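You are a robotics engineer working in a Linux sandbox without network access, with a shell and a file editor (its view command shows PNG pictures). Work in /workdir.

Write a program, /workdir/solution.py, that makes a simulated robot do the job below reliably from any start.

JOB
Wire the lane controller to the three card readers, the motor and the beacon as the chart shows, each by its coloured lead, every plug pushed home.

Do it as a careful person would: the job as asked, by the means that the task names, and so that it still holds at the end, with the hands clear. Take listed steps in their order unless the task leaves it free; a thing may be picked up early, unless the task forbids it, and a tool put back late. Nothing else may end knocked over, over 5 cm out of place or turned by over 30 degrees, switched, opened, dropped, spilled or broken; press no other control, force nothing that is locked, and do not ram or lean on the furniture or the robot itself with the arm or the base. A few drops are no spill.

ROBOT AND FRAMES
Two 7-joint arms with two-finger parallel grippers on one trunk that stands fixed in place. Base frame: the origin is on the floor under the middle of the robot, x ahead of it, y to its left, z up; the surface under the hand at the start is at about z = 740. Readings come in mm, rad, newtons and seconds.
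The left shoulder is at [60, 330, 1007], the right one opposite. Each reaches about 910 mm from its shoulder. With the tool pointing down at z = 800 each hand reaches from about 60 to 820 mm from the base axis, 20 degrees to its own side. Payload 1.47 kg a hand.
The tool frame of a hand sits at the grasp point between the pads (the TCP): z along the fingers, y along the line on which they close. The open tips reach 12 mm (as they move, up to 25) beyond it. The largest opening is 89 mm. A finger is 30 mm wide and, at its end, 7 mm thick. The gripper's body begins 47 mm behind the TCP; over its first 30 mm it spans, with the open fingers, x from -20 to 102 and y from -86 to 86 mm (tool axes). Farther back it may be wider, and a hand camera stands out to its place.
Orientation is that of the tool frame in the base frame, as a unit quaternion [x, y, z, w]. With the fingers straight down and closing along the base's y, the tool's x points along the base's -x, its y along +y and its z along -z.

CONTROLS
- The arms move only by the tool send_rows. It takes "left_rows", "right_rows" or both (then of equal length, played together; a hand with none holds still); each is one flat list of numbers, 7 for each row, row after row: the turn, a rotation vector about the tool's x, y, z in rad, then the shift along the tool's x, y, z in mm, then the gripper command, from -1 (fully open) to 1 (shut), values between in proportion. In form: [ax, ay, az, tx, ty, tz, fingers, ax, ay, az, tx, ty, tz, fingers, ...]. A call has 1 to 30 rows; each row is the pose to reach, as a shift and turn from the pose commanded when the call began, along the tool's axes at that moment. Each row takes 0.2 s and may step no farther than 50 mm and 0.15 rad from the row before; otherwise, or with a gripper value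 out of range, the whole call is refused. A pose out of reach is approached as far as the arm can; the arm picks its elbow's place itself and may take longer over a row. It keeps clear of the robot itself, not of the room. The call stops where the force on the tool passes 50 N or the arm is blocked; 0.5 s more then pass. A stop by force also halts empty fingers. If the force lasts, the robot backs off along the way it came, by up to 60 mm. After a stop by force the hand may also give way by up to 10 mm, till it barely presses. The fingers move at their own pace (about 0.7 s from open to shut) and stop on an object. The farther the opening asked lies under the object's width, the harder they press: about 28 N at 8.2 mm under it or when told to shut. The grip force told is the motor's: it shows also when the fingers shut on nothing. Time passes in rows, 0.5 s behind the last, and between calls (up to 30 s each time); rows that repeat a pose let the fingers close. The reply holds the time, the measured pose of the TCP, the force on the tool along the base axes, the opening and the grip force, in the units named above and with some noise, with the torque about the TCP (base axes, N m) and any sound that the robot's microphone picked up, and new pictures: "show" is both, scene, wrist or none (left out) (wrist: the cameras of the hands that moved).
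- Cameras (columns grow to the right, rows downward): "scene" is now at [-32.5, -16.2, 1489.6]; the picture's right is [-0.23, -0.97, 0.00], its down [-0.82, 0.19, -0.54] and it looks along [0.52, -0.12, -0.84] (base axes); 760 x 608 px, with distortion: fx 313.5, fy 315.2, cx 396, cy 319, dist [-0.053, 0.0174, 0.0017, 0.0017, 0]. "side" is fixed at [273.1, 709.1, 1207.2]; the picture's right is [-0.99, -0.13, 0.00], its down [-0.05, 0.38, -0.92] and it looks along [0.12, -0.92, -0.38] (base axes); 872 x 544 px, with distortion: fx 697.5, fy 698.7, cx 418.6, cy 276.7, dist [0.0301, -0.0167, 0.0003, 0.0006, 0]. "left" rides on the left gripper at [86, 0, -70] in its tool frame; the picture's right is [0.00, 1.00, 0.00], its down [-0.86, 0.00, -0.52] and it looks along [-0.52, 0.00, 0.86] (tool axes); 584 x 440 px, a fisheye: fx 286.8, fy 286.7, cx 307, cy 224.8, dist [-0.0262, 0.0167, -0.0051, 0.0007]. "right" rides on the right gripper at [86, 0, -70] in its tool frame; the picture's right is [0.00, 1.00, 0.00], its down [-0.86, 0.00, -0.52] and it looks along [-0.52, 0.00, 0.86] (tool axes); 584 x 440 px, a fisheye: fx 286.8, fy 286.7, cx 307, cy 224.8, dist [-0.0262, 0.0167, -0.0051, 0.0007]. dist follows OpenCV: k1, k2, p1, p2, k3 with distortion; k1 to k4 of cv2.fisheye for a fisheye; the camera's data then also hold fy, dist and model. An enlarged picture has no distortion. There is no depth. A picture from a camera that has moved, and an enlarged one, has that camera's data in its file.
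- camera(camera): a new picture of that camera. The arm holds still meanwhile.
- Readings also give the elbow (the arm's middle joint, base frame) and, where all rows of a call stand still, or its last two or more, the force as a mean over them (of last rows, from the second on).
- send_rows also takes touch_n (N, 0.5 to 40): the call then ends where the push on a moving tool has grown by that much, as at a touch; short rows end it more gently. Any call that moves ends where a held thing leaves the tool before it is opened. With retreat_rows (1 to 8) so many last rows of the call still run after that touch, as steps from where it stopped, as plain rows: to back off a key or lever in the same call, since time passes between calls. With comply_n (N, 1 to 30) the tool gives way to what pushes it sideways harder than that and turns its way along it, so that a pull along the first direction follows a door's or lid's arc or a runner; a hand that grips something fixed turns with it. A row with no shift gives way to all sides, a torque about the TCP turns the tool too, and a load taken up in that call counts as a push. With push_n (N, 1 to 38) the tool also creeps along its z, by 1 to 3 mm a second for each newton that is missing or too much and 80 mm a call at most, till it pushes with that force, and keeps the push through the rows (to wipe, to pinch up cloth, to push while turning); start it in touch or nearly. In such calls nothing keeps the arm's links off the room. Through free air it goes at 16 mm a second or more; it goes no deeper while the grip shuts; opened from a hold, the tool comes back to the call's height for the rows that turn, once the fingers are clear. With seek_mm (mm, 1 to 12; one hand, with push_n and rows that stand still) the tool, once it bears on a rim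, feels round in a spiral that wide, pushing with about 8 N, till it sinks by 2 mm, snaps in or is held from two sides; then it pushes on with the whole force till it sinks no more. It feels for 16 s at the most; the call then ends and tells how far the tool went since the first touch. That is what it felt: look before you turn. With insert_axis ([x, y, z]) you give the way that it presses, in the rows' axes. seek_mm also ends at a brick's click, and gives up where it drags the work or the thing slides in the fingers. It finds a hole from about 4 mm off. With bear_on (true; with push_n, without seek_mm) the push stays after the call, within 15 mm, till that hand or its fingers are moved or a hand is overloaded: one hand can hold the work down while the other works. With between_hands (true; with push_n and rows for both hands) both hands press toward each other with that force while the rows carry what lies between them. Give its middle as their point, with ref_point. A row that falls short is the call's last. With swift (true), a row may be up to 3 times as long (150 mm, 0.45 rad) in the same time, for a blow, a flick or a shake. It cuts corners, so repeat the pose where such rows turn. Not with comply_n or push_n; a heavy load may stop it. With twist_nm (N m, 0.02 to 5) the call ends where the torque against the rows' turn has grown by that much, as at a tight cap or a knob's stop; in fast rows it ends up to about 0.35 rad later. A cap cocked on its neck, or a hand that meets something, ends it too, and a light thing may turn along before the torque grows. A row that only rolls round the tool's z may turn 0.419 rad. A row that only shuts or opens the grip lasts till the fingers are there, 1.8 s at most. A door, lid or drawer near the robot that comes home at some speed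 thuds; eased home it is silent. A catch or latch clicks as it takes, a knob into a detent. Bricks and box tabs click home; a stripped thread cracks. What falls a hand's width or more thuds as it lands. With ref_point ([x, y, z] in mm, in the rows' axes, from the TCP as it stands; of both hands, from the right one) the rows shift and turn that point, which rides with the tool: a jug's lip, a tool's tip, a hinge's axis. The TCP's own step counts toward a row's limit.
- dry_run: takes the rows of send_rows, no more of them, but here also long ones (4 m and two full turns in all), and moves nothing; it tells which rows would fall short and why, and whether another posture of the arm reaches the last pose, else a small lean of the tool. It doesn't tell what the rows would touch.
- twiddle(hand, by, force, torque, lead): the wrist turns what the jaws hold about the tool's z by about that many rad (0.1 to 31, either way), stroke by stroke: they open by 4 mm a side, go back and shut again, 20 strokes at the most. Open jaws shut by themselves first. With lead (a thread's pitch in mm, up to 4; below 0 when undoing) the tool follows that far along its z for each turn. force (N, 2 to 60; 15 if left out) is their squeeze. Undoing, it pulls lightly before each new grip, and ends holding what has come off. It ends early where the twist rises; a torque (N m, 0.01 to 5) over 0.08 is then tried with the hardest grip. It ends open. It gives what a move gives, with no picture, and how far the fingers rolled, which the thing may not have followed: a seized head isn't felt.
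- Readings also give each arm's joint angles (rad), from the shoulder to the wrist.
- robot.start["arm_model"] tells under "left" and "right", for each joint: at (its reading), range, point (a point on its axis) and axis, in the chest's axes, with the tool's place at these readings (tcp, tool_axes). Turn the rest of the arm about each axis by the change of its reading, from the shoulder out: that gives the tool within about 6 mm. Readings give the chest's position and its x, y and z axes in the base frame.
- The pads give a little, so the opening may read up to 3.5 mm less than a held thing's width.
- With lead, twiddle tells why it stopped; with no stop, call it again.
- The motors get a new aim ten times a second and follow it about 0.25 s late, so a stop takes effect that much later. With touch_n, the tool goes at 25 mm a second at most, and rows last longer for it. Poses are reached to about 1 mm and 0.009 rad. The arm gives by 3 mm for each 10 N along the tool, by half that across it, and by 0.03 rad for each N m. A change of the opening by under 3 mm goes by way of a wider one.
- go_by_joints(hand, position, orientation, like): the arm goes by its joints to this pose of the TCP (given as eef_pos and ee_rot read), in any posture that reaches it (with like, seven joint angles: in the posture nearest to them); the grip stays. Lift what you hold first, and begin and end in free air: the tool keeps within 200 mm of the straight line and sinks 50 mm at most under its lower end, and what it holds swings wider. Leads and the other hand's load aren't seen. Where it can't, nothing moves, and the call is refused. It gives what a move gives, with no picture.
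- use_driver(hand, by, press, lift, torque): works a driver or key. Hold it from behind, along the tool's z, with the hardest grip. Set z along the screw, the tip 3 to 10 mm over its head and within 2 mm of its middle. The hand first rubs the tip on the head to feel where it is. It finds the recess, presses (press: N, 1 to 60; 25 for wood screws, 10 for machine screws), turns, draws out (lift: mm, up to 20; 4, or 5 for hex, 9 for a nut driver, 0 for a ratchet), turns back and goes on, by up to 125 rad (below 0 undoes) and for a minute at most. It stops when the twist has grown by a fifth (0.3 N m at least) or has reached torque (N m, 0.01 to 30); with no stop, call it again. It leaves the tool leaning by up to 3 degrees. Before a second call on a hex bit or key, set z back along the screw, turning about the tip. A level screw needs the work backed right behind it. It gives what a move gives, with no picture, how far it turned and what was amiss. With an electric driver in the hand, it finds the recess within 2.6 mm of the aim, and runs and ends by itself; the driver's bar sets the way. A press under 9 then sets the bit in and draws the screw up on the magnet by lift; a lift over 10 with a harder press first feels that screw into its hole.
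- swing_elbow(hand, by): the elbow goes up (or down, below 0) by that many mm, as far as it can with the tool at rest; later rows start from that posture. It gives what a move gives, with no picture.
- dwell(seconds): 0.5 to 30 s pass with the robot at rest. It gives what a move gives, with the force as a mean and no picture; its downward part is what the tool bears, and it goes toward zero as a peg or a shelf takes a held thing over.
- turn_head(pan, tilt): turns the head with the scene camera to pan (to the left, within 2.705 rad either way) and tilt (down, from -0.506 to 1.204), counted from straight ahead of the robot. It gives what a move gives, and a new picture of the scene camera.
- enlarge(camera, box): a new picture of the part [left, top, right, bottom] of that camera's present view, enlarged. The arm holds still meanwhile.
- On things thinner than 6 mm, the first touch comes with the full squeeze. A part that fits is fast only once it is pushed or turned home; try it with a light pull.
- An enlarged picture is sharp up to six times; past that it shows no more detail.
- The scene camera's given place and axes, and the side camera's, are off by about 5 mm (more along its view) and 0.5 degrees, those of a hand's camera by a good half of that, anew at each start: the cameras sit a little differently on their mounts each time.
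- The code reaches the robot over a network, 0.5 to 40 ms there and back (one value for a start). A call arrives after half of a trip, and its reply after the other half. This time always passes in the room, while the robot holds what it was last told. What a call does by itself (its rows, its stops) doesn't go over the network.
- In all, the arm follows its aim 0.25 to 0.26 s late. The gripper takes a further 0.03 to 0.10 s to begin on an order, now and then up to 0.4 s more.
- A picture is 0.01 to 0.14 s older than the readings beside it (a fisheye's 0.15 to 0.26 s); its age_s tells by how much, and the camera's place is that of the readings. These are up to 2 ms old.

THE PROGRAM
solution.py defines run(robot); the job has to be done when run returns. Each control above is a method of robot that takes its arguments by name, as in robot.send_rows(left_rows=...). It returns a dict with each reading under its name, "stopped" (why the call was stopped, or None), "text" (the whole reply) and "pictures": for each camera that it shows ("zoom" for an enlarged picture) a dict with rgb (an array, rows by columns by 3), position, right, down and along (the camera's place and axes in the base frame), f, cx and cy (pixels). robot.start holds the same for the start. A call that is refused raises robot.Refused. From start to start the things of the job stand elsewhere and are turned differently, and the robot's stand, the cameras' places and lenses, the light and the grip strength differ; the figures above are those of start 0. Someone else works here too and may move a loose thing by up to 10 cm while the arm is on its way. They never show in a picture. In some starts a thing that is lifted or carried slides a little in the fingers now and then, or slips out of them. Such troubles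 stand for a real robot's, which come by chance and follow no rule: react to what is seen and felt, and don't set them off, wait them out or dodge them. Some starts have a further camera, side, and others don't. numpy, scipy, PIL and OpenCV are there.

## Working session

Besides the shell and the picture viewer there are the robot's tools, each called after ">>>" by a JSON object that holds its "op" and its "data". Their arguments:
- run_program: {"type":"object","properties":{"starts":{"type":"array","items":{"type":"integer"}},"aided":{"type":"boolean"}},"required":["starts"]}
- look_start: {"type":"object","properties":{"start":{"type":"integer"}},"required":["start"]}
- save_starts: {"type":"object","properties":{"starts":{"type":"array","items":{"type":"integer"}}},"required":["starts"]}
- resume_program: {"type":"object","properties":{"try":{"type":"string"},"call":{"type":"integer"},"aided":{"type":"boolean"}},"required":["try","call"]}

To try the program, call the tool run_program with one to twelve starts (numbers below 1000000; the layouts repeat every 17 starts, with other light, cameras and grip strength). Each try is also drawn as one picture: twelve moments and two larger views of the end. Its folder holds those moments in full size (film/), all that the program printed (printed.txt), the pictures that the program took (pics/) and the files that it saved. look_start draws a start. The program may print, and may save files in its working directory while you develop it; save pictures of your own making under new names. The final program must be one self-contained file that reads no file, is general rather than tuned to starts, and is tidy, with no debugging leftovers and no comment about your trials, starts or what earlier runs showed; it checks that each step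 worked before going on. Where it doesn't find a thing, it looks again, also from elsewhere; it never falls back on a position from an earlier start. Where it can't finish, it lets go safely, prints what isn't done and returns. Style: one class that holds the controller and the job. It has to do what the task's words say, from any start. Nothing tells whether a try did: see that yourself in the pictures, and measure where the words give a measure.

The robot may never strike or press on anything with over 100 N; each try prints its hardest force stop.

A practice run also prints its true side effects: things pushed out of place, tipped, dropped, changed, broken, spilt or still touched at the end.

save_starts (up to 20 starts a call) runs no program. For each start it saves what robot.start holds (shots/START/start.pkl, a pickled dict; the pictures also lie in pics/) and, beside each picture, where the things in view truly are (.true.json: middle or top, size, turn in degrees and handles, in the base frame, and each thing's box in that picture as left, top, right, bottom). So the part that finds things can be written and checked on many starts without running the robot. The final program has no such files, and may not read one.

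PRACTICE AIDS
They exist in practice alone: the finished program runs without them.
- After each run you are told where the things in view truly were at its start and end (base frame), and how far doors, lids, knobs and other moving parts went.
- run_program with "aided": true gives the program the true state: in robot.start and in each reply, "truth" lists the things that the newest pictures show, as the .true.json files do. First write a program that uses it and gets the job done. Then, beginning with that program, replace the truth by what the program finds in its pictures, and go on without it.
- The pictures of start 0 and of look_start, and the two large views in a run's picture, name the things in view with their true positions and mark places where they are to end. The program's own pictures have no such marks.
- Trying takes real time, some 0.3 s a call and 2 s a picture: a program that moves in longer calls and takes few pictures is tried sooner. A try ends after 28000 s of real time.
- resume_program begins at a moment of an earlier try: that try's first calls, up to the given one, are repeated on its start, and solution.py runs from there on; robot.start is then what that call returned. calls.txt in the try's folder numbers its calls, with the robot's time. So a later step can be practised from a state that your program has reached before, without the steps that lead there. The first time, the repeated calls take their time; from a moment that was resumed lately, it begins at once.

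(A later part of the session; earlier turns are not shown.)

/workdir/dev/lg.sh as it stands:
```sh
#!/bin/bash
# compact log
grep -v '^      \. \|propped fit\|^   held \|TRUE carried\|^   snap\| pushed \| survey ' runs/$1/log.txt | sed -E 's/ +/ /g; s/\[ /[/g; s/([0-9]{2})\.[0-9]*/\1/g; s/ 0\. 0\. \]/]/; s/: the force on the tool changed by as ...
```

>>> {"op": "run_program", "data": {"starts": [1117,1118,1119,1120,1121,1123,1124,1126,1128,1131,1132,1133]}}

```text
start 1117: the program ran to its end; ended at 574 s after 298 calls; force stops 0; side effects: none; picture: runs/043_start1117/film.png
truly, at the start (base frame, mm): yellow lead middle [624.0, 260.0, 743.0]; yellow plug middle [662.0, 126.0, 747.0], turned -156.0 degrees; yellow plug middle [698.0, 142.0, 747.0], turned -156.0 degrees; green lead middle [471.0, 200.0, 744.0]; green plug middle [424.0, 70.0, 747.0], turned 167.0 degrees; green plug middle [463.0, 61.0, 747.0], turned 167.0 degrees; blue lead middle [442.0, 295.0, 744.0]; blue plug middle [503.0, 156.0, 747.0], turned -150.0 degrees; blue plug middle [539.0, 167.0, 747.0], turned -149.0 degrees; red lead middle [511.0, -146.0, 743.0]; red plug middle [435.0, -32.0, 747.0], turned 25.0 degrees; red plug middle [471.0, -15.0, 747.0], turned 25.0 degrees; orange lead middle [623.0, -246.0, 743.0]; orange plug middle [581.0, -116.0, 747.0], turned 9.0 degrees; orange plug middle [621.0, -109.0, 747.0], turned 9.0 degrees
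truly, at the end (base frame, mm): yellow lead middle [591.0, 208.0, 757.0]; yellow plug middle [702.0, 300.0, 780.0], turned -90.0 degrees; yellow plug middle [702.0, 122.0, 781.0], turned -90.0 degrees; green lead middle [571.0, 162.0, 761.0]; green plug middle [702.0, 76.0, 781.0], turned -90.0 degrees; green plug middle [702.0, 220.0, 780.0], turned -90.0 degrees; blue lead middle [603.0, 223.0, 761.0]; blue plug middle [702.0, 30.0, 779.0], turned -92.0 degrees; blue plug middle [702.0, 380.0, 780.0], turned -90.0 degrees; red lead middle [603.0, -162.0, 759.0]; red plug middle [701.0, -16.0, 780.0], turned -90.0 degrees; red plug middle [700.0, -300.0, 781.0], turned -90.0 degrees; orange lead middle [572.0, -140.0, 757.0]; orange plug middle [701.0, -63.0, 780.0], turned -88.0 degrees; orange plug middle [701.0, -180.0, 780.0], turned -90.0 degrees
Done: every plug is home.
steps 12 tows 1 setbacks 1 leant 0 refused 0

start 1118: the program ran to its end; ended at 741 s after 397 calls; force stops 0; side effects: none; picture: runs/043_start1118/film.png
truly, at the start (base frame, mm): yellow lead middle [560.0, 117.0, 743.0]; yellow plug middle [560.0, -23.0, 747.0], turned -172.0 degrees; yellow plug middle [599.0, -17.0, 747.0], turned -172.0 degrees; green lead middle [321.0, 36.0, 743.0]; green plug middle [311.0, -103.0, 747.0], turned -176.0 degrees; green plug middle [351.0, -100.0, 747.0], turned -176.0 degrees; blue lead middle [472.0, 138.0, 743.0]; blue plug middle [398.0, 0.0, 747.0], turned 159.0 degrees; blue plug middle [436.0, -14.0, 747.0], turned 159.0 degrees; red lead middle [362.0, -356.0, 743.0]; red plug middle [387.0, -221.0, 747.0], turned -19.0 degrees; red plug middle [425.0, -234.0, 747.0], turned -19.0 degrees; orange lead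 middle [566.0, -346.0, 743.0]; orange plug middle [541.0, -216.0, 747.0], turned 12.0 degrees; orange plug middle [580.0, -207.0, 747.0], turned 12.0 degrees
truly, at the end (base frame, mm): yellow lead middle [498.0, 92.0, 756.0]; yellow plug middle [602.0, 150.0, 780.0], turned -90.0 degrees; yellow plug middle [602.0, -27.0, 780.0], turned -92.0 degrees; green lead middle [470.0, 1.0, 759.0]; green plug middle [603.0, -74.0, 780.0], turned -90.0 degrees; green plug middle [602.0, 70.0, 780.0], turned -90.0 degrees; blue lead middle [479.0, 58.0, 760.0]; blue plug middle [602.0, -120.0, 780.0], turned -90.0 degrees; blue plug middle [602.0, 230.0, 780.0], turned -90.0 degrees; red lead middle [489.0, -308.0, 762.0]; red plug middle [601.0, -166.0, 781.0], turned -90.0 degrees; red plug middle [601.0, -450.0, 780.0], turned -90.0 degrees; orange lead middle [481.0, -262.0, 758.0]; orange plug middle [601.0, -330.0, 780.0], turned -90.0 degrees; orange plug middle [601.0, -212.0, 780.0], turned -90.0 degrees
Done: every plug is home.
steps 19 tows 7 setbacks 3 leant 0 refused 3

start 1119: the program ran to its end; ended at 633 s after 315 calls; force stops 0; side effects: none; picture: runs/043_start1119/film.png
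truly, at the start (base frame, mm): yellow lead middle [625.0, 139.0, 743.0]; yellow plug middle [589.0, 5.0, 747.0], turned 174.0 degrees; yellow plug middle [629.0, 0.0, 747.0], turned 174.0 degrees; green lead middle [448.0, 20.0, 743.0]; green plug middle [411.0, -114.0, 747.0], turned 173.0 degrees; green plug middle [451.0, -119.0, 747.0], turned 173.0 degrees; blue lead middle [525.0, 132.0, 743.0]; blue plug middle [501.0, -23.0, 747.0], turned 179.0 degrees; blue plug middle [541.0, -24.0, 747.0], turned 179.0 degrees; red lead middle [599.0, -244.0, 743.0]; red plug middle [522.0, -131.0, 747.0], turned 26.0 degrees; red plug middle [559.0, -114.0, 747.0], turned 26.0 degrees; orange lead middle [590.0, -449.0, 743.0]; orange plug middle [637.0, -320.0, 747.0], turned -29.0 degrees; orange plug middle [673.0, -340.0, 747.0], turned -29.0 degrees
truly, at the end (base frame, mm): yellow lead middle [575.0, 72.0, 760.0]; yellow plug middle [702.0, -27.0, 780.0], turned -92.0 degrees; yellow plug middle [702.0, 150.0, 780.0], turned -90.0 degrees; green lead middle [570.0, 1.0, 761.0]; green plug middle [702.0, -74.0, 781.0], turned -90.0 degrees; green plug middle [702.0, 71.0, 780.0], turned -90.0 degrees; blue lead middle [580.0, 62.0, 757.0]; blue plug middle [702.0, -120.0, 780.0], turned -90.0 degrees; blue plug middle [702.0, 230.0, 780.0], turned -90.0 degrees; red lead middle [632.0, -311.0, 766.0]; red plug middle [701.0, -166.0, 780.0], turned -90.0 degrees; red plug middle [701.0, -450.0, 781.0], turned -90.0 degrees; orange lead middle [609.0, -323.0, 763.0]; orange plug middle [701.0, -330.0, 780.0], turned -90.0 degrees; orange plug middle [701.0, -212.0, 780.0], turned -88.0 degrees
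Done: every plug is home.
steps 13 tows 1 setbacks 1 leant 0 refused 0

start 1120: the program ran to its end; ended at 555 s after 286 calls; force stops 0; side effects: none; picture: runs/043_start1120/film.png
truly, at the start (base frame, mm): yellow lead middle [508.0, 173.0, 745.0]; yellow plug middle [584.0, 57.0, 747.0], turned -138.0 degrees; yellow plug middle [615.0, 82.0, 747.0], turned -142.0 degrees; green lead middle [414.0, 50.0, 743.0]; green plug middle [398.0, -81.0, 747.0], turned 168.0 degrees; green plug middle [437.0, -89.0, 747.0], turned 168.0 degrees; blue lead middle [510.0, 142.0, 744.0]; blue plug middle [446.0, -1.0, 747.0], turned 164.0 degrees; blue plug middle [485.0, -13.0, 747.0], turned 164.0 degrees; red lead middle [524.0, -381.0, 743.0]; red plug middle [437.0, -276.0, 747.0], turned 31.0 degrees; red plug middle [471.0, -255.0, 747.0], turned 31.0 degrees; orange lead middle [627.0, -212.0, 743.0]; orange plug middle [581.0, -89.0, 747.0], turned 23.0 degrees; orange plug middle [618.0, -74.0, 747.0], turned 23.0 degrees
truly, at the end (base frame, mm): yellow lead middle [561.0, 128.0, 765.0]; yellow plug middle [652.0, 22.0, 780.0], turned -90.0 degrees; yellow plug middle [652.0, 200.0, 780.0], turned -90.0 degrees; green lead middle [523.0, 35.0, 761.0]; green plug middle [652.0, -24.0, 780.0], turned -90.0 degrees; green plug middle [652.0, 120.0, 780.0], turned -90.0 degrees; blue lead middle [566.0, 111.0, 766.0]; blue plug middle [652.0, -69.0, 780.0], turned -91.0 degrees; blue plug middle [652.0, 280.0, 780.0], turned -90.0 degrees; red lead middle [539.0, -258.0, 761.0]; red plug middle [651.0, -116.0, 781.0], turned -90.0 degrees; red plug middle [651.0, -400.0, 780.0], turned -90.0 degrees; orange lead middle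 [550.0, -254.0, 761.0]; orange plug middle [651.0, -280.0, 780.0], turned -90.0 degrees; orange plug middle [651.0, -162.0, 781.0], turned -90.0 degrees
Done: every plug is home.
steps 11 tows 1 setbacks 0 leant 0 refused 0

start 1121: the program ran to its end; ended at 567 s after 287 calls; force stops 0; side effects: none; picture: runs/043_start1121/film.png
truly, at the start (base frame, mm): yellow lead middle [668.0, 256.0, 743.0]; yellow plug middle [605.0, 137.0, 747.0], turned 150.0 degrees; yellow plug middle [639.0, 117.0, 747.0], turned 150.0 degrees; green lead middle [470.0, 258.0, 743.0]; green plug middle [435.0, 124.0, 747.0], turned 173.0 degrees; green plug middle [474.0, 119.0, 747.0], turned 173.0 degrees; blue lead middle [534.0, 221.0, 743.0]; blue plug middle [510.0, 66.0, 747.0], turned 179.0 degrees; blue plug middle [550.0, 65.0, 747.0], turned 179.0 degrees; red lead middle [572.0, -241.0, 744.0]; red plug middle [476.0, -139.0, 747.0], turned 30.0 degrees; red plug middle [520.0, -115.0, 747.0], turned 34.0 degrees; orange lead middle [519.0, -150.0, 743.0]; orange plug middle [508.0, -12.0, 747.0], turned -7.0 degrees; orange plug middle [548.0, -18.0, 747.0], turned -2.0 degrees
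truly, at the end (base frame, mm): yellow lead middle [642.0, 228.0, 773.0]; yellow plug middle [702.0, 73.0, 780.0], turned -91.0 degrees; yellow plug middle [702.0, 250.0, 780.0], turned -90.0 degrees; green lead middle [570.0, 100.0, 761.0]; green plug middle [702.0, 26.0, 780.0], turned -90.0 degrees; green plug middle [702.0, 170.0, 780.0], turned -90.0 degrees; blue lead middle [583.0, 156.0, 758.0]; blue plug middle [702.0, -20.0, 781.0], turned -90.0 degrees; blue plug middle [702.0, 330.0, 780.0], turned -90.0 degrees; red lead middle [589.0, -208.0, 760.0]; red plug middle [701.0, -66.0, 780.0], turned -89.0 degrees; red plug middle [701.0, -350.0, 780.0], turned -90.0 degrees; orange lead middle [569.0, -174.0, 760.0]; orange plug middle [701.0, -112.0, 781.0], turned -90.0 degrees; orange plug middle [701.0, -230.0, 780.0], turned -90.0 degrees
Done: every plug is home.
steps 11 tows 0 setbacks 0 leant 0 refused 0

start 1123: the program ran to its end; ended at 636 s after 326 calls; force stops 0; side effects: none; picture: runs/043_start1123/film.png
truly, at the start (base frame, mm): yellow lead middle [666.0, 214.0, 743.0]; yellow plug middle [644.0, 75.0, 747.0], turned 176.0 degrees; yellow plug middle [674.0, 78.0, 747.0], turned 179.0 degrees; green lead middle [492.0, 24.0, 743.0]; green plug middle [456.0, -95.0, 747.0], turned 147.0 degrees; green plug middle [490.0, -117.0, 747.0], turned 147.0 degrees; blue lead middle [590.0, 235.0, 743.0]; blue plug middle [520.0, 96.0, 747.0], turned 161.0 degrees; blue plug middle [558.0, 83.0, 747.0], turned 161.0 degrees; red lead middle [583.0, -204.0, 743.0]; red plug middle [594.0, -67.0, 747.0], turned -13.0 degrees; red plug middle [631.0, -77.0, 747.0], turned -15.0 degrees; orange lead middle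 [613.0, -321.0, 743.0]; orange plug middle [651.0, -189.0, 747.0], turned -17.0 degrees; orange plug middle [675.0, -202.0, 747.0], turned -28.0 degrees
truly, at the end (base frame, mm): yellow lead middle [585.0, 110.0, 758.0]; yellow plug middle [702.0, 200.0, 780.0], turned -89.0 degrees; yellow plug middle [702.0, 22.0, 780.0], turned -91.0 degrees; green lead middle [572.0, 38.0, 759.0]; green plug middle [702.0, -24.0, 781.0], turned -90.0 degrees; green plug middle [702.0, 120.0, 780.0], turned -90.0 degrees; blue lead middle [581.0, 106.0, 758.0]; blue plug middle [702.0, -70.0, 780.0], turned -91.0 degrees; blue plug middle [702.0, 280.0, 780.0], turned -90.0 degrees; red lead middle [591.0, -256.0, 758.0]; red plug middle [700.0, -116.0, 781.0], turned -90.0 degrees; red plug middle [700.0, -400.0, 781.0], turned -90.0 degrees; orange lead middle [579.0, -219.0, 761.0]; orange plug middle [700.0, -280.0, 780.0], turned -90.0 degrees; orange plug middle [701.0, -162.0, 780.0], turned -89.0 degrees
Done: every plug is home.
steps 14 tows 4 setbacks 1 leant 0 refused 0

start 1124: the program ran to its end; ended at 589 s after 304 calls; force stops 0; side effects: none; picture: runs/043_start1124/film.png
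truly, at the start (base frame, mm): yellow lead middle [542.0, 330.0, 743.0]; yellow plug middle [560.0, 192.0, 747.0], turned -165.0 degrees; yellow plug middle [598.0, 203.0, 747.0], turned -165.0 degrees; green lead middle [374.0, 264.0, 744.0]; green plug middle [322.0, 140.0, 747.0], turned 176.0 degrees; green plug middle [363.0, 120.0, 747.0], turned 167.0 degrees; blue lead middle [398.0, 288.0, 745.0]; blue plug middle [420.0, 132.0, 747.0], turned -166.0 degrees; blue plug middle [458.0, 144.0, 747.0], turned -165.0 degrees; red lead middle [441.0, -117.0, 743.0]; red plug middle [387.0, 10.0, 747.0], turned 15.0 degrees; red plug middle [426.0, 20.0, 747.0], turned 15.0 degrees; orange lead middle [523.0, -95.0, 743.0]; orange plug middle [522.0, 42.0, 747.0], turned -8.0 degrees; orange plug middle [562.0, 37.0, 747.0], turned -8.0 degrees
truly, at the end (base frame, mm): yellow lead middle [493.0, 283.0, 756.0]; yellow plug middle [602.0, 350.0, 780.0], turned -90.0 degrees; yellow plug middle [602.0, 173.0, 780.0], turned -91.0 degrees; green lead middle [470.0, 203.0, 762.0]; green plug middle [602.0, 126.0, 781.0], turned -90.0 degrees; green plug middle [602.0, 270.0, 780.0], turned -90.0 degrees; blue lead middle [506.0, 258.0, 763.0]; blue plug middle [602.0, 80.0, 780.0], turned -91.0 degrees; blue plug middle [602.0, 430.0, 780.0], turned -90.0 degrees; red lead middle [502.0, -109.0, 773.0]; red plug middle [600.0, 34.0, 781.0], turned -90.0 degrees; red plug middle [601.0, -250.0, 781.0], turned -90.0 degrees; orange lead middle [511.0, -135.0, 775.0]; orange plug middle [601.0, -130.0, 780.0], turned -90.0 degrees; orange plug middle [600.0, -12.0, 781.0], turned -89.0 degrees
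Done: every plug is home.
steps 12 tows 2 setbacks 0 leant 0 refused 3

start 1126: the program ran to its end; ended at 718 s after 369 calls; force stops 0; side effects: none; picture: runs/043_start1126/film.png
truly, at the start (base frame, mm): yellow lead middle [582.0, 287.0, 743.0]; yellow plug middle [535.0, 164.0, 747.0], turned 154.0 degrees; yellow plug middle [571.0, 146.0, 747.0], turned 154.0 degrees; green lead middle [278.0, 52.0, 739.0]; green plug middle [326.0, -79.0, 747.0], turned -152.0 degrees; green plug middle [361.0, -60.0, 747.0], turned -152.0 degrees; blue lead middle [525.0, 130.0, 743.0]; blue plug middle [556.0, 17.0, 747.0], turned 154.0 degrees; blue plug middle [592.0, 0.0, 747.0], turned 154.0 degrees; red lead middle [517.0, -323.0, 743.0]; red plug middle [488.0, -189.0, 747.0], turned 4.0 degrees; red plug middle [528.0, -186.0, 747.0], turned 4.0 degrees; orange lead middle [425.0, -151.0, 743.0]; orange plug middle [411.0, -14.0, 747.0], turned -3.0 degrees; orange plug middle [451.0, -16.0, 747.0], turned -3.0 degrees
truly, at the end (base frame, mm): yellow lead middle [487.0, 166.0, 756.0]; yellow plug middle [602.0, 250.0, 780.0], turned -90.0 degrees; yellow plug middle [602.0, 73.0, 780.0], turned -91.0 degrees; green lead middle [470.0, 99.0, 760.0]; green plug middle [602.0, 26.0, 780.0], turned -90.0 degrees; green plug middle [602.0, 170.0, 780.0], turned -90.0 degrees; blue lead middle [506.0, 155.0, 763.0]; blue plug middle [602.0, 330.0, 780.0], turned -90.0 degrees; blue plug middle [602.0, -20.0, 780.0], turned -90.0 degrees; red lead middle [489.0, -208.0, 760.0]; red plug middle [601.0, -66.0, 781.0], turned -90.0 degrees; red plug middle [601.0, -350.0, 780.0], turned -90.0 degrees; orange lead middle [469.0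, -174.0, 760.0]; orange plug middle [601.0, -112.0, 781.0], turned -90.0 degrees; orange plug middle [601.0, -230.0, 780.0], turned -90.0 degrees
Done: every plug is home.
steps 17 tows 5 setbacks 2 leant 0 refused 0

start 1128: the program ran to its end; ended at 574 s after 300 calls; force stops 0; side effects: none; picture: runs/043_start1128/film.png
truly, at the start (base frame, mm): yellow lead middle [685.0, 290.0, 751.0]; yellow plug middle [641.0, 162.0, 747.0], turned 163.0 degrees; yellow plug middle [680.0, 150.0, 747.0], turned 163.0 degrees; green lead middle [384.0, 303.0, 740.0]; green plug middle [431.0, 172.0, 747.0], turned -152.0 degrees; green plug middle [466.0, 190.0, 747.0], turned -152.0 degrees; blue lead middle [601.0, 261.0, 743.0]; blue plug middle [521.0, 127.0, 747.0], turned 157.0 degrees; blue plug middle [557.0, 111.0, 747.0], turned 157.0 degrees; red lead middle [502.0, -267.0, 743.0]; red plug middle [492.0, -130.0, 747.0], turned -4.0 degrees; red plug middle [532.0, -133.0, 747.0], turned -4.0 degrees; orange lead middle [584.0, -121.0, 743.0]; orange plug middle [592.0, 18.0, 747.0], turned -19.0 degrees; orange plug middle [630.0, 5.0, 747.0], turned -19.0 degrees
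truly, at the end (base frame, mm): yellow lead middle [597.0, 229.0, 758.0]; yellow plug middle [702.0, 300.0, 780.0], turned -89.0 degrees; yellow plug middle [702.0, 123.0, 780.0], turned -91.0 degrees; green lead middle [570.0, 151.0, 761.0]; green plug middle [702.0, 76.0, 781.0], turned -90.0 degrees; green plug middle [702.0, 220.0, 780.0], turned -90.0 degrees; blue lead middle [601.0, 207.0, 762.0]; blue plug middle [702.0, 30.0, 780.0], turned -90.0 degrees; blue plug middle [702.0, 380.0, 780.0], turned -90.0 degrees; red lead middle [604.0, -178.0, 760.0]; red plug middle [701.0, -16.0, 780.0], turned -89.0 degrees; red plug middle [701.0, -300.0, 780.0], turned -90.0 degrees; orange lead middle [571.0, -128.0, 759.0]; orange plug middle [701.0, -62.0, 781.0], turned -90.0 degrees; orange plug middle [700.0, -180.0, 781.0], turned -90.0 degrees
Done: every plug is home.
steps 12 tows 2 setbacks 0 leant 0 refused 0

start 1131: the program ran to its end; ended at 808 s after 438 calls; force stops 0; side effects: none; picture: runs/043_start1131/film.png
truly, at the start (base frame, mm): yellow lead middle [531.0, 165.0, 743.0]; yellow plug middle [523.0, 27.0, 747.0], turned -175.0 degrees; yellow plug middle [563.0, 30.0, 747.0], turned -175.0 degrees; green lead middle [352.0, 216.0, 743.0]; green plug middle [339.0, 77.0, 747.0], turned -177.0 degrees; green plug middle [379.0, 79.0, 747.0], turned -177.0 degrees; blue lead middle [478.0, 58.0, 743.0]; blue plug middle [519.0, -47.0, 747.0], turned 153.0 degrees; blue plug middle [555.0, -65.0, 747.0], turned 153.0 degrees; red lead middle [360.0, -270.0, 743.0]; red plug middle [391.0, -136.0, 747.0], turned -21.0 degrees; red plug middle [428.0, -151.0, 747.0], turned -21.0 degrees; orange lead middle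 [593.0, -270.0, 743.0]; orange plug middle [551.0, -150.0, 747.0], turned 30.0 degrees; orange plug middle [586.0, -130.0, 747.0], turned 30.0 degrees
truly, at the end (base frame, mm): yellow lead middle [492.0, 120.0, 757.0]; yellow plug middle [602.0, 200.0, 780.0], turned -90.0 degrees; yellow plug middle [602.0, 22.0, 780.0], turned -90.0 degrees; green lead middle [474.0, 33.0, 758.0]; green plug middle [602.0, -24.0, 780.0], turned -90.0 degrees; green plug middle [602.0, 119.0, 780.0], turned -87.0 degrees; blue lead middle [509.0, 85.0, 765.0]; blue plug middle [602.0, 280.0, 780.0], turned -90.0 degrees; blue plug middle [603.0, -70.0, 780.0], turned -90.0 degrees; red lead middle [488.0, -258.0, 763.0]; red plug middle [601.0, -116.0, 781.0], turned -90.0 degrees; red plug middle [601.0, -400.0, 780.0], turned -90.0 degrees; orange lead middle [480.0, -227.0, 760.0]; orange plug middle [601.0, -280.0, 780.0], turned -90.0 degrees; orange plug middle [601.0, -162.0, 781.0], turned -90.0 degrees
Done: every plug is home.
steps 24 tows 9 setbacks 9 leant 0 refused 0

start 1132: the program ran to its end; ended at 1016 s after 600 calls; force stops 0; side effects: none; picture: runs/043_start1132/film.png
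truly, at the start (base frame, mm): yellow lead middle [650.0, 191.0, 743.0]; yellow plug middle [632.0, 53.0, 747.0], turned -179.0 degrees; yellow plug middle [672.0, 54.0, 747.0], turned -179.0 degrees; green lead middle [478.0, 383.0, 745.0]; green plug middle [427.0, 254.0, 747.0], turned 171.0 degrees; green plug middle [465.0, 245.0, 747.0], turned 164.0 degrees; blue lead middle [494.0, 339.0, 753.0]; blue plug middle [514.0, 185.0, 748.0], turned -120.0 degrees; blue plug middle [555.0, 198.0, 748.0], turned -114.0 degrees; red lead middle [372.0, -70.0, 736.0]; red plug middle [430.0, 54.0, 747.0], turned -34.0 degrees; red plug middle [463.0, 31.0, 747.0], turned -34.0 degrees; orange lead middle [642.0, -183.0, 743.0]; orange plug middle [577.0, -66.0, 747.0], turned 28.0 degrees; orange plug middle [612.0, -47.0, 747.0], turned 28.0 degrees
truly, at the end (base frame, mm): yellow lead middle [655.0, 308.0, 760.0]; yellow plug middle [702.0, 350.0, 780.0], turned -90.0 degrees; yellow plug middle [702.0, 172.0, 780.0], turned -91.0 degrees; green lead middle [572.0, 217.0, 765.0]; green plug middle [702.0, 126.0, 780.0], turned -90.0 degrees; green plug middle [702.0, 270.0, 780.0], turned -90.0 degrees; blue lead middle [594.0, 256.0, 766.0]; blue plug middle [702.0, 81.0, 780.0], turned 88.0 degrees; blue plug middle [702.0, 430.0, 780.0], turned 91.0 degrees; red lead middle [588.0, -108.0, 762.0]; red plug middle [701.0, 34.0, 780.0], turned -90.0 degrees; red plug middle [700.0, -250.0, 780.0], turned -91.0 degrees; orange lead middle [570.0, -64.0, 757.0]; orange plug middle [701.0, -12.0, 780.0], turned -90.0 degrees; orange plug middle [701.0, -130.0, 780.0], turned -90.0 degrees
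Done: every plug is home.
steps 35 tows 11 setbacks 22 leant 0 refused 0

start 1133: the program ran to its end; ended at 511 s after 268 calls; force stops 0; side effects: none; picture: runs/043_start1133/film.png
truly, at the start (base frame, mm): yellow lead middle [498.0, 185.0, 743.0]; yellow plug middle [532.0, 47.0, 747.0], turned -160.0 degrees; yellow plug middle [567.0, 67.0, 747.0], turned -155.0 degrees; green lead middle [395.0, 205.0, 744.0]; green plug middle [336.0, 79.0, 747.0], turned 160.0 degrees; green plug middle [371.0, 69.0, 749.0], turned 161.0 degrees; blue lead middle [402.0, 94.0, 743.0]; blue plug middle [476.0, -43.0, 747.0], turned -145.0 degrees; blue plug middle [510.0, -20.0, 747.0], turned -145.0 degrees; red lead middle [413.0, -206.0, 743.0]; red plug middle [354.0, -82.0, 747.0], turned 17.0 degrees; red plug middle [392.0, -71.0, 747.0], turned 17.0 degrees; orange lead middle [514.0, -317.0, 743.0]; orange plug middle [498.0, -180.0, 747.0], turned -2.0 degrees; orange plug middle [538.0, -181.0, 747.0], turned -2.0 degrees
truly, at the end (base frame, mm): yellow lead middle [488.0, 162.0, 758.0]; yellow plug middle [602.0, 250.0, 780.0], turned -90.0 degrees; yellow plug middle [602.0, 72.0, 780.0], turned -90.0 degrees; green lead middle [470.0, 101.0, 760.0]; green plug middle [602.0, 26.0, 781.0], turned -90.0 degrees; green plug middle [602.0, 170.0, 780.0], turned -90.0 degrees; blue lead middle [480.0, 158.0, 757.0]; blue plug middle [602.0, -19.0, 781.0], turned -91.0 degrees; blue plug middle [602.0, 330.0, 780.0], turned -89.0 degrees; red lead middle [499.0, -212.0, 759.0]; red plug middle [600.0, -66.0, 781.0], turned -90.0 degrees; red plug middle [601.0, -350.0, 781.0], turned -90.0 degrees; orange lead middle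 [470.0, -184.0, 757.0]; orange plug middle [600.0, -112.0, 780.0], turned -88.0 degrees; orange plug middle [601.0, -230.0, 780.0], turned -90.0 degrees
Done: every plug is home.
steps 10 tows 0 setbacks 0 leant 0 refused 0
```

```bash
cd /workdir && dev/lg.sh 043_start1132 | grep -v 'lowered\|took' | cut -c1-190 | tail -75; rm -f v/t.png; python3 dev/steps.py 043_start1132 9 33
```

```text
#268 WIRE green [466 222 747 202] fit 0.78 fl -> 2 left 0.1
 #273 inspected green [466 222 747 204] fit 0.85 fl
 !#275 send_rows stopped in row 7 (left hand) touch [] [([-0.8, -0.4, 1.0], 24)] []
Setback: the left hand met something.
#281 TOW green [466 221 747 201] fit 0.79 fl left at [567 328 743 427] grip [565 323 768 607 14 0. ] to [502 447 768 -72 14 0. ] crowd 0 cost 251 cpu 0.9
Setback: the green lead doesn't lie free where it was to be pinched.
#290 WIRE green [466 221 747 202] fit 0.79 fl -> 2 left 0.1
 #295 inspected green [466 222 747 204] fit 0.86 fl
 !#297 send_rows stopped in row 6 (left hand) touch [] [([0.4, -0.7, 0.5], 24)] []
Setback: the left hand met something.
#303 TOW green [466 221 747 201] fit 0.78 fl left at [580 360 743 440] grip [579 355 768 620 14 0. ] to [607 496 768 -84 14 0. ] crowd 1 cost 274 cpu 1.1
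Setback: the green lead doesn't lie free where it was to be pinched.
#312 TOW green [466 221 747 200] fit 0.78 fl left at [567 328 743 431] grip [569 333 768 431 14 0. ] to [603 470 768 88 14 0. ] crowd 0 cost 548 cpu 1.1
Setback: the green lead doesn't lie free where it was to be pinched.
#321 WIRE green [466 221 747 201] fit 0.78 fl -> 2 left 0.1
 #326 inspected green [466 222 747 204] fit 0.85 fl
 !#328 send_rows stopped in row 5 (left hand) touch [] [([0.3, 0.4, 0.2], 24)] []
Setback: the left hand met something.
#334 TOW green [467 221 747 203] fit 0.80 fl left at [580 361 743 438] grip [579 356 768 618 14 0. ] to [606 496 768 -87 14 0. ] crowd 0 cost 571 cpu 1.0
Setback: the green lead doesn't lie free where it was to be pinched.
#343 WIRE green [467 221 747 202] fit 0.79 fl -> 4 left 0.1
 #348 inspected green [466 222 747 204] fit 0.86 fl
 !#350 send_rows stopped in row 6 (left hand) touch [] [([0.5, 0.8, -1.0], 24)] []
Setback: the left hand met something.
#356 TOW green [467 221 747 203] fit 0.79 fl left at [564 316 743 433] grip [565 321 768 433 14 0. ] to [459 439 768 124 14 0. ] crowd 4 cost 843 cpu 1.0
Setback: the green lead doesn't lie free where it was to be pinched.
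#365 TOW green [467 221 747 202] fit 0.79 fl left at [581 361 743 437] grip [579 356 768 617 14 0. ] to [606 496 768 -87 14 0. ] crowd 0 cost 871 cpu 1.1
Setback: the green lead doesn't lie free where it was to be pinched.
#374 WIRE green [467 221 747 203] fit 0.79 fl -> 2 left 0.1
 #379 inspected green [466 221 747 204] fit 0.85 fl
 !#381 send_rows stopped in row 7 (left hand) touch [] [([-0.1, 0.8, 0.8], 24)] []
Setback: the left hand met something.
#387 TOW green [467 220 747 202] fit 0.78 fl left at [564 316 743 433] grip [565 321 768 433 14 0. ] to [459 439 768 124 14 0. ] crowd 3 cost 1144 cpu 1.1
Setback: the green lead doesn't lie free where it was to be pinched.
#396 WIRE green [467 220 747 202] fit 0.79 fl -> 4 left 0.1
 #401 inspected green [466 221 747 204] fit 0.85 fl
 !#403 send_rows stopped in row 7 (left hand) touch [] [([-0.1, -0.8, 1.1], 24)] []
Setback: the left hand met something.
#409 TOW green [467 220 747 202] fit 0.78 fl left at [581 361 743 437] grip [579 356 768 617 14 0. ] to [606 496 768 -87 14 0. ] crowd 0 cost 1172 cpu 1.1
Setback: the green lead doesn't lie free where it was to be pinched.
#418 TOW green [467 220 747 202] fit 0.78 fl left at [521 246 743 387] grip [516 244 768 567 14 0. ] to [452 338 768 -70 14 0. ] crowd 78 cost 1155 cpu 1.1
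#433 WIRE green [469 284 747 282] fit 0.77 fl -> 2 left 0.1
 #438 inspected green [470 286 747 286] fit 0.88 fl
 !#440 send_rows stopped in row 6 (left hand) touch [] [([0.3, 0.4, 0.8], 23)] []
Setback: the left hand met something.
#450 WIRE green [469 287 747 284] fit 0.77 fl -> 2 left 0.1
 #455 inspected green [470 286 747 286] fit 0.87 fl
 !#457 send_rows stopped in row 6 (left hand) touch [] [([-0.3, 0.8, 1.2], 24)] []
Setback: the left hand met something.
#467 WIRE green [469 288 747 284] fit 0.78 fl -> 2 left 0.1
 #472 inspected green [470 286 747 286] fit 0.89 fl
 !#474 send_rows stopped in row 6 (left hand) touch [] [([-0.7, 0.5, 1.2], 23)] []
Setback: the left hand met something.
#484 WIRE green [469 287 747 284] fit 0.77 fl -> 2 left 0.1
 #489 inspected green [470 286 747 285] fit 0.90 fl
 !#491 send_rows stopped in row 6 (left hand) touch [] [([-0.2, 1.2, 0.5], 24)] []
Setback: the left hand met something.
#497 WIRE green [457 268 747 273] fit 0.76 fl -> 4 left 0.1
 #502 inspected green [455 268 747 277] fit 0.85 fl
 !#504 send_rows stopped in row 6 (left hand) touch [] [([0.5, -0.8, 2.2], 24)] []
Setback: the left hand met something.
#514 WIRE green [469 287 747 284] fit 0.78 fl -> 2 left 0.1
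 #519 inspected green [470 286 747 286] fit 0.88 fl
 !#521 send_rows stopped in row 6 (left hand) touch [] [([-0.6, 0.7, 0.7], 24)] []
Setback: the left hand met something.
#527 WIRE green [457 268 747 274] fit 0.77 fl -> 4 left 0.1
 #532 inspected green [455 268 747 278] fit 0.85 fl
 !#534 send_rows stopped in row 5 (left hand) touch [] [([-1.4, 1.5, 1.7], 24)] []
Setback: the left hand met something.
#540 TOW green [469 284 747 282] fit 0.77 fl left at [456 402 743 439] grip [457 407 768 439 14 0. ] to [542 473 768 47 14 0. ] crowd 1 cost 155 cpu 1.1
#555 WIRE green [491 355 747 247] fit 0.90 fl -> 2 left 0.1
 #560 inspected green [490 356 747 247] fit 0.91 fl
#578 WIRE green [448 303 747 256] fit 0.90 -> 4 left 0.26
 #583 inspected green [447 305 747 256] fit 0.92
Done: every plug is home.
```

View /workdir/v/t.png

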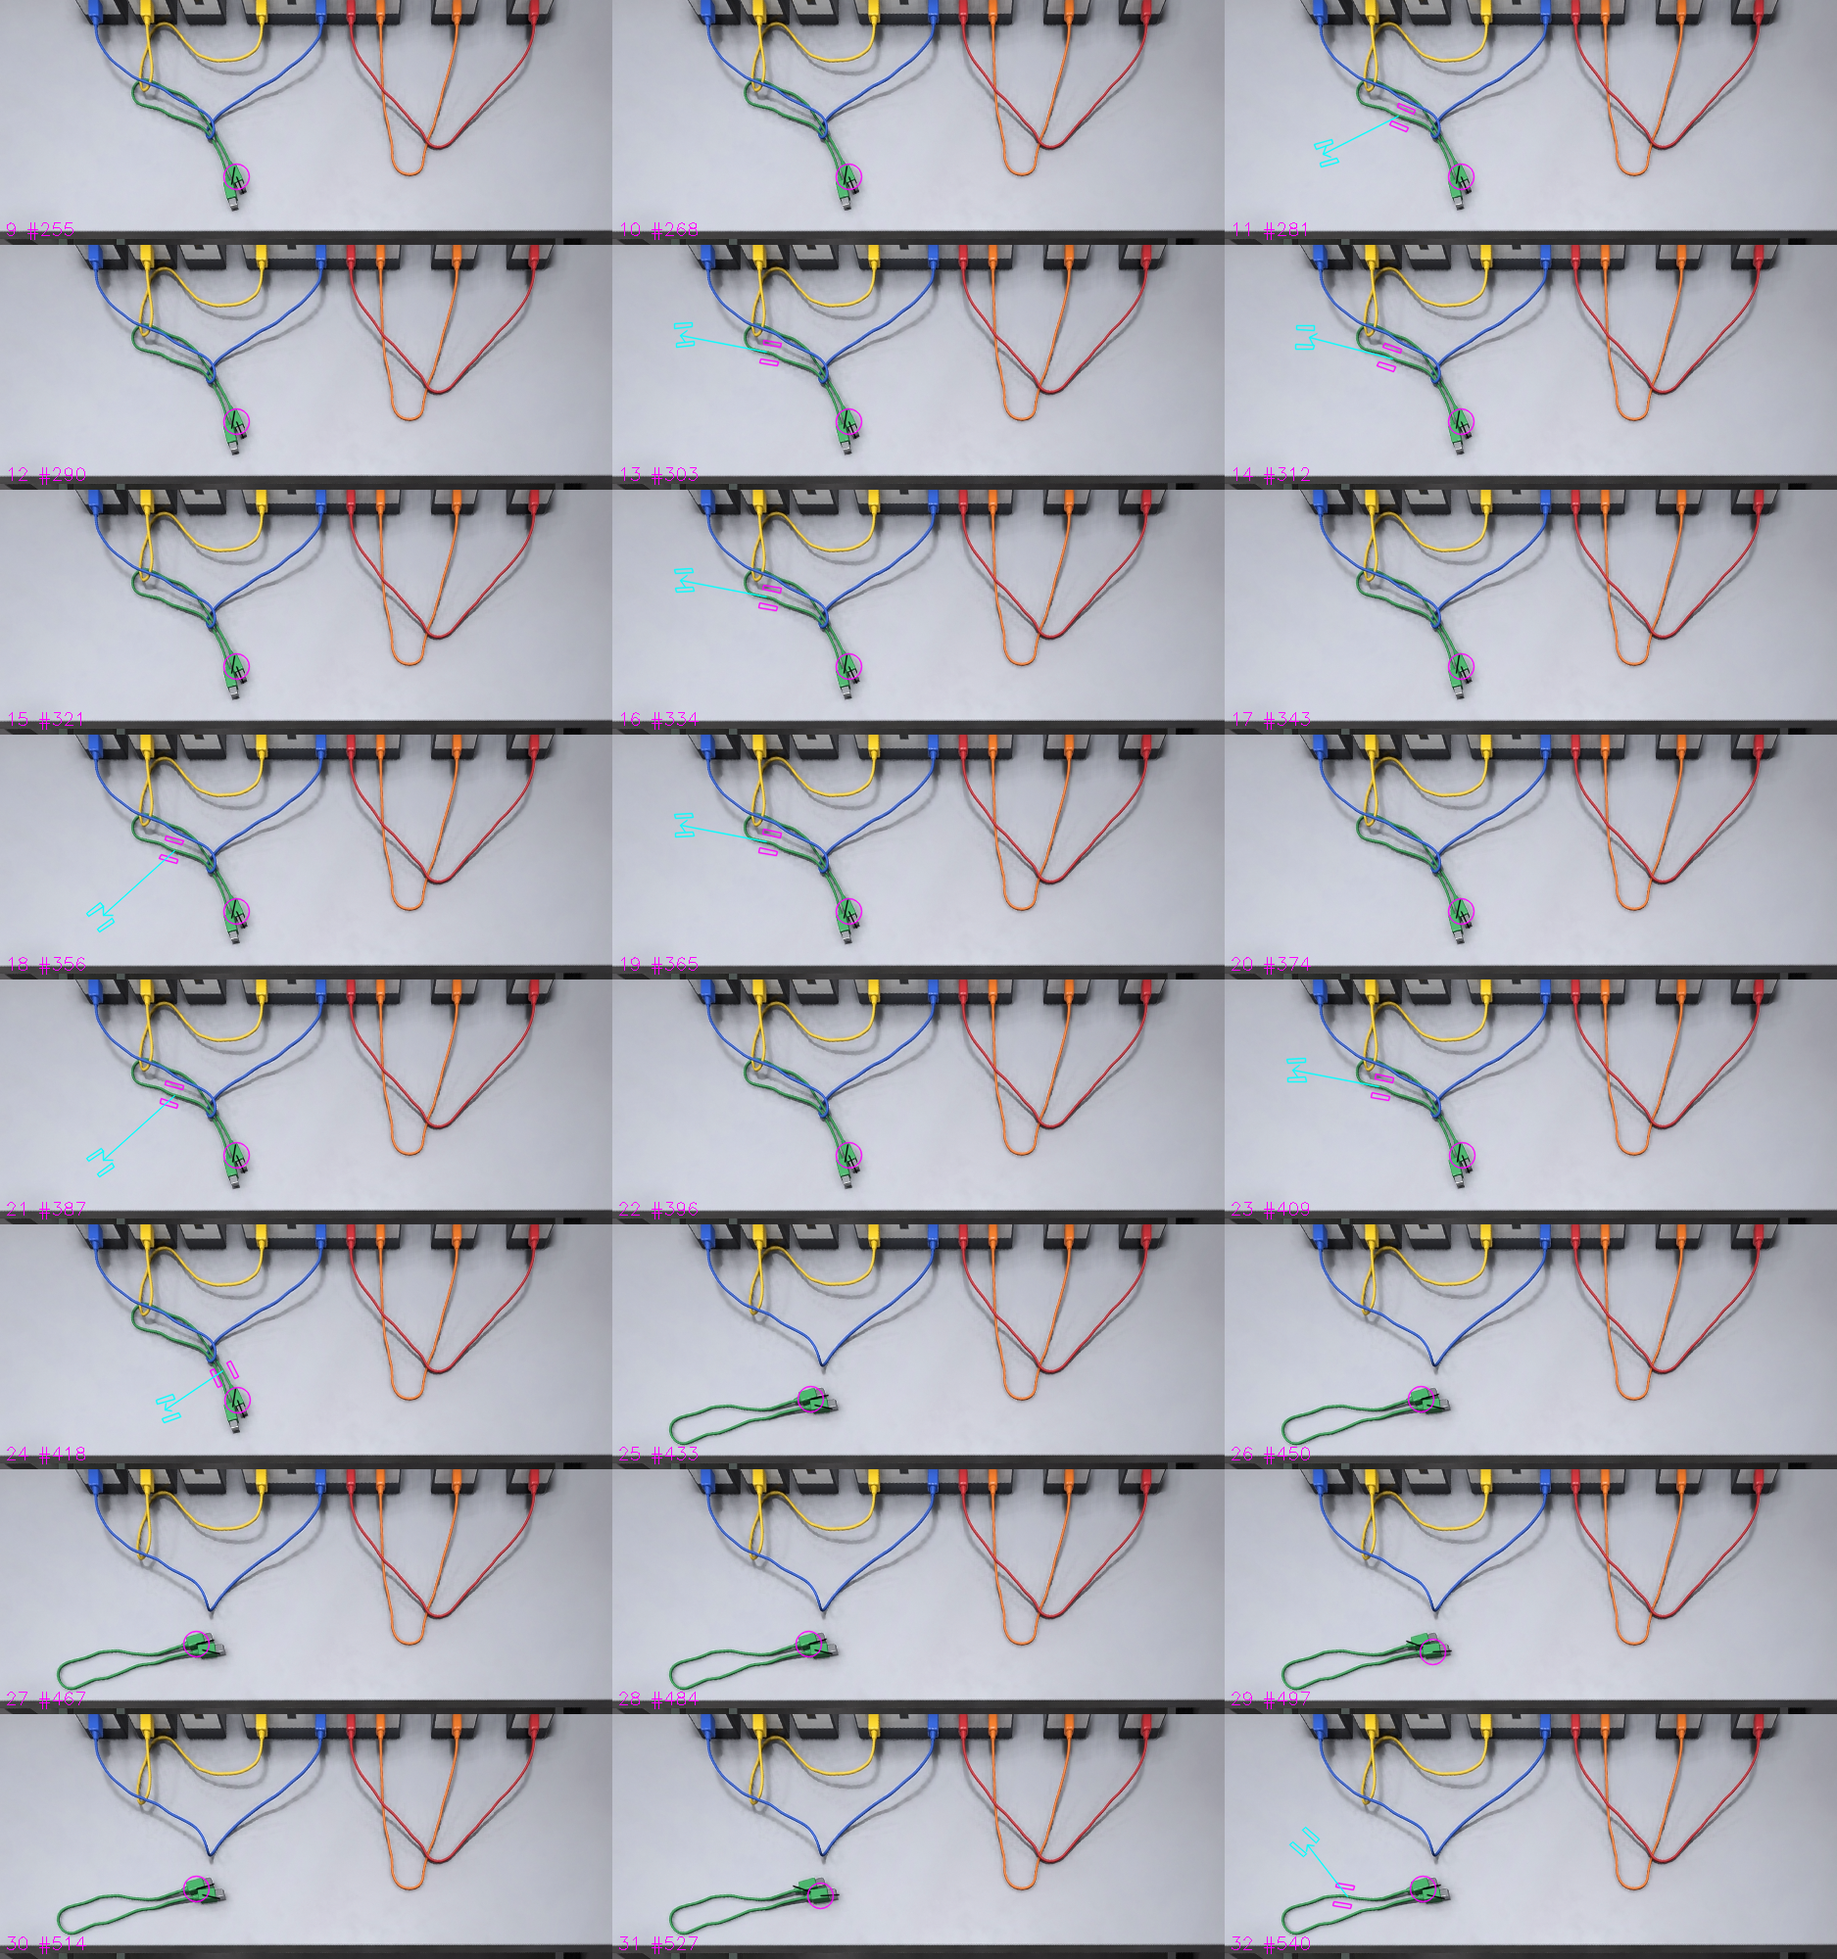

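```bash
cd /workdir && dev/lg.sh 043_start1131 | grep -v 'lowered\|took' | cut -c1-170 | head -75; rm -f v/t.png; python3 dev/steps.py 043_start1131 0 24; grep -h REFUSED runs/043_*/log.txt | cut -c1-250
```

```text
#52 WIRE yellow [523 27 747 276] fit 0.90 fl -> 1 left 0.1
 #57 inspected yellow [522 27 747 275] fit 0.88 fl
#74 TOW yellow [561 35 747 284] fit 0.90 left at [545 105 743 469] grip [547 100 768 649 14 0. ] to [474 152 768 -40 14 0. ] crowd 0 cost 107 cpu 1.9
#89 WIRE yellow [524 101 747 295] fit 0.91 -> 3 left 0.26
 #94 inspected yellow [524 100 747 295] fit 0.92
#110 WIRE blue [520 -45 747 244] fit 0.92 -> 0 left 0.26
 #115 inspected blue [520 -45 747 243] fit 0.93
#132 TOW blue [548 -47 747 241] fit 0.92 right at [532 13 743 513] grip [527 16 768 513 14 0. ] to [464 53 768 178 14 0. ] crowd 0 cost 182 cpu 1.7
Setback: the blue lead doesn't lie free where it was to be pinched.
#140 TOW blue [548 -47 747 241] fit 0.92 left at [512 29 743 494] grip [516 25 768 674 14 0. ] to [455 71 768 -30 14 0. ] crowd 0 cost 202 cpu 1.8
Setback: the blue lead doesn't lie free where it was to be pinched.
#149 TOW blue [548 -47 747 241] fit 0.92 left at [512 29 743 494] grip [516 25 768 674 14 0. ] to [468 84 768 -37 14 0. ] crowd 0 cost 498 cpu 1.8
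Setback: the blue lead doesn't lie free where it was to be pinched.
#158 TOW blue [548 -47 747 241] fit 0.92 left at [495 58 743 471] grip [496 61 769 609 31 0. ] to [421 87 769 -51 31 0. ] crowd 4 cost 339 cpu 1.7
Setback: the blue lead doesn't lie free where it was to be pinched.
#167 TOW orange [550 -150 747 117] fit 0.87 right at [571 -252 743 261] grip [569 -253 769 398 31 0. ] to [448 -321 769 31 31 0. ] crowd 0 cost 281 cpu 1.8
#182 WIRE orange [549 -213 747 75] fit 0.85 fl -> 8 right 0.1
 #187 inspected orange [550 -212 747 76] fit 0.91 fl
 !#189 send_rows stopped in row 7 (right hand): the force on the tool changed by as much as was asked; the commanded pose now lies on the row's line, as far along as t []
Setback: the right hand met something.
#195 WIRE orange [523 -240 747 64] fit 0.84 fl -> 8 right 0.1
 #200 inspected orange [523 -240 747 66] fit 0.91 fl
#217 TOW orange [553 -210 747 84] fit 0.89 right at [488 -314 743 213] grip [483 -317 768 213 14 0. ] to [475 -474 768 -126 14 0. ] crowd 0 cost 206 cpu 1.3
#232 WIRE orange [560 -340 747 53] fit 0.89 -> 7 right 0.26
 #237 inspected orange [560 -340 747 54] fit 0.91
#253 WIRE red [427 -151 747 67] fit 0.90 -> 9 right 0.26
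 #258 inspected red [428 -151 747 68] fit 0.92
#275 WIRE red [391 -137 747 77] fit 0.90 -> 6 right 0.26
 #280 inspected red [391 -137 747 78] fit 0.92
#296 WIRE green [379 80 747 274] fit 0.88 -> 2 left 0.26
 #301 inspected green [378 79 747 273] fit 0.92
#317 WIRE green [339 76 747 268] fit 0.87 -> 4 left 0.26
 #322 inspected green [338 76 747 267] fit 0.90
#339 TOW blue [548 -47 747 241] fit 0.94 fl left at [452 158 743 481 ] grip [452 155 769 438 31 0. ] to [414 239 769 121 31 0. ] crowd 0 cost 766 cpu 0.9
#354 WIRE blue [518 34 747 216] fit 0.94 fl -> 5 left 0.1
 #359 inspected blue [518 34 747 216] fit 0.89 COV fl
Setback: a lead lies across the blue plug.
#365 WIRE blue [518 34 747 216] fit 0.94 fl -> 5 left 0.1
 #370 inspected blue [518 34 747 216] fit 0.89 COV fl
Setback: a lead lies across the blue plug.
#376 WIRE blue [518 34 747 216] fit 0.94 fl -> 5 left 0.1
 #381 inspected blue [518 33 747 216] fit 0.89 COV fl
Setback: a lead lies across the blue plug.
#387 TOW blue [518 34 747 216] fit 0.94 fl left at [439 205 743 460] grip [440 208 769 438 20 0. ] to [368 260 769 108 20 0. ] crowd 0 cost 720 cpu 0.7
#402 WIRE blue [485 83 747 245] fit 0.95 fl -> 5 left 0.1
 #407 inspected blue [484 83 747 245] fit 0.95 COV fl
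Setback: a lead lies across the blue plug.
#413 WIRE blue [485 83 747 245] fit 0.95 fl -> 5 right 0.1
 #418 inspected blue [485 84 747 245] fit 0.96 fl
 !#429 send_rows stopped in row 30 (right hand): it sank and bears again, or is held from two sides; the commanded pose is now the measured one [] [([0.2, 0.4, 0.1], 16)]
Done: every plug is home.
   #41 go_by_joints REFUSED it found no way there; nothing moved
   #43 go_by_joints REFUSED it found no way there; nothing moved
   #47 go_by_joints REFUSED it found no way there; nothing moved
   #20 go_by_joints REFUSED it found no way there; nothing moved
   #22 go_by_joints REFUSED it found no way there; nothing moved
   #26 go_by_joints REFUSED it found no way there; nothing moved
```

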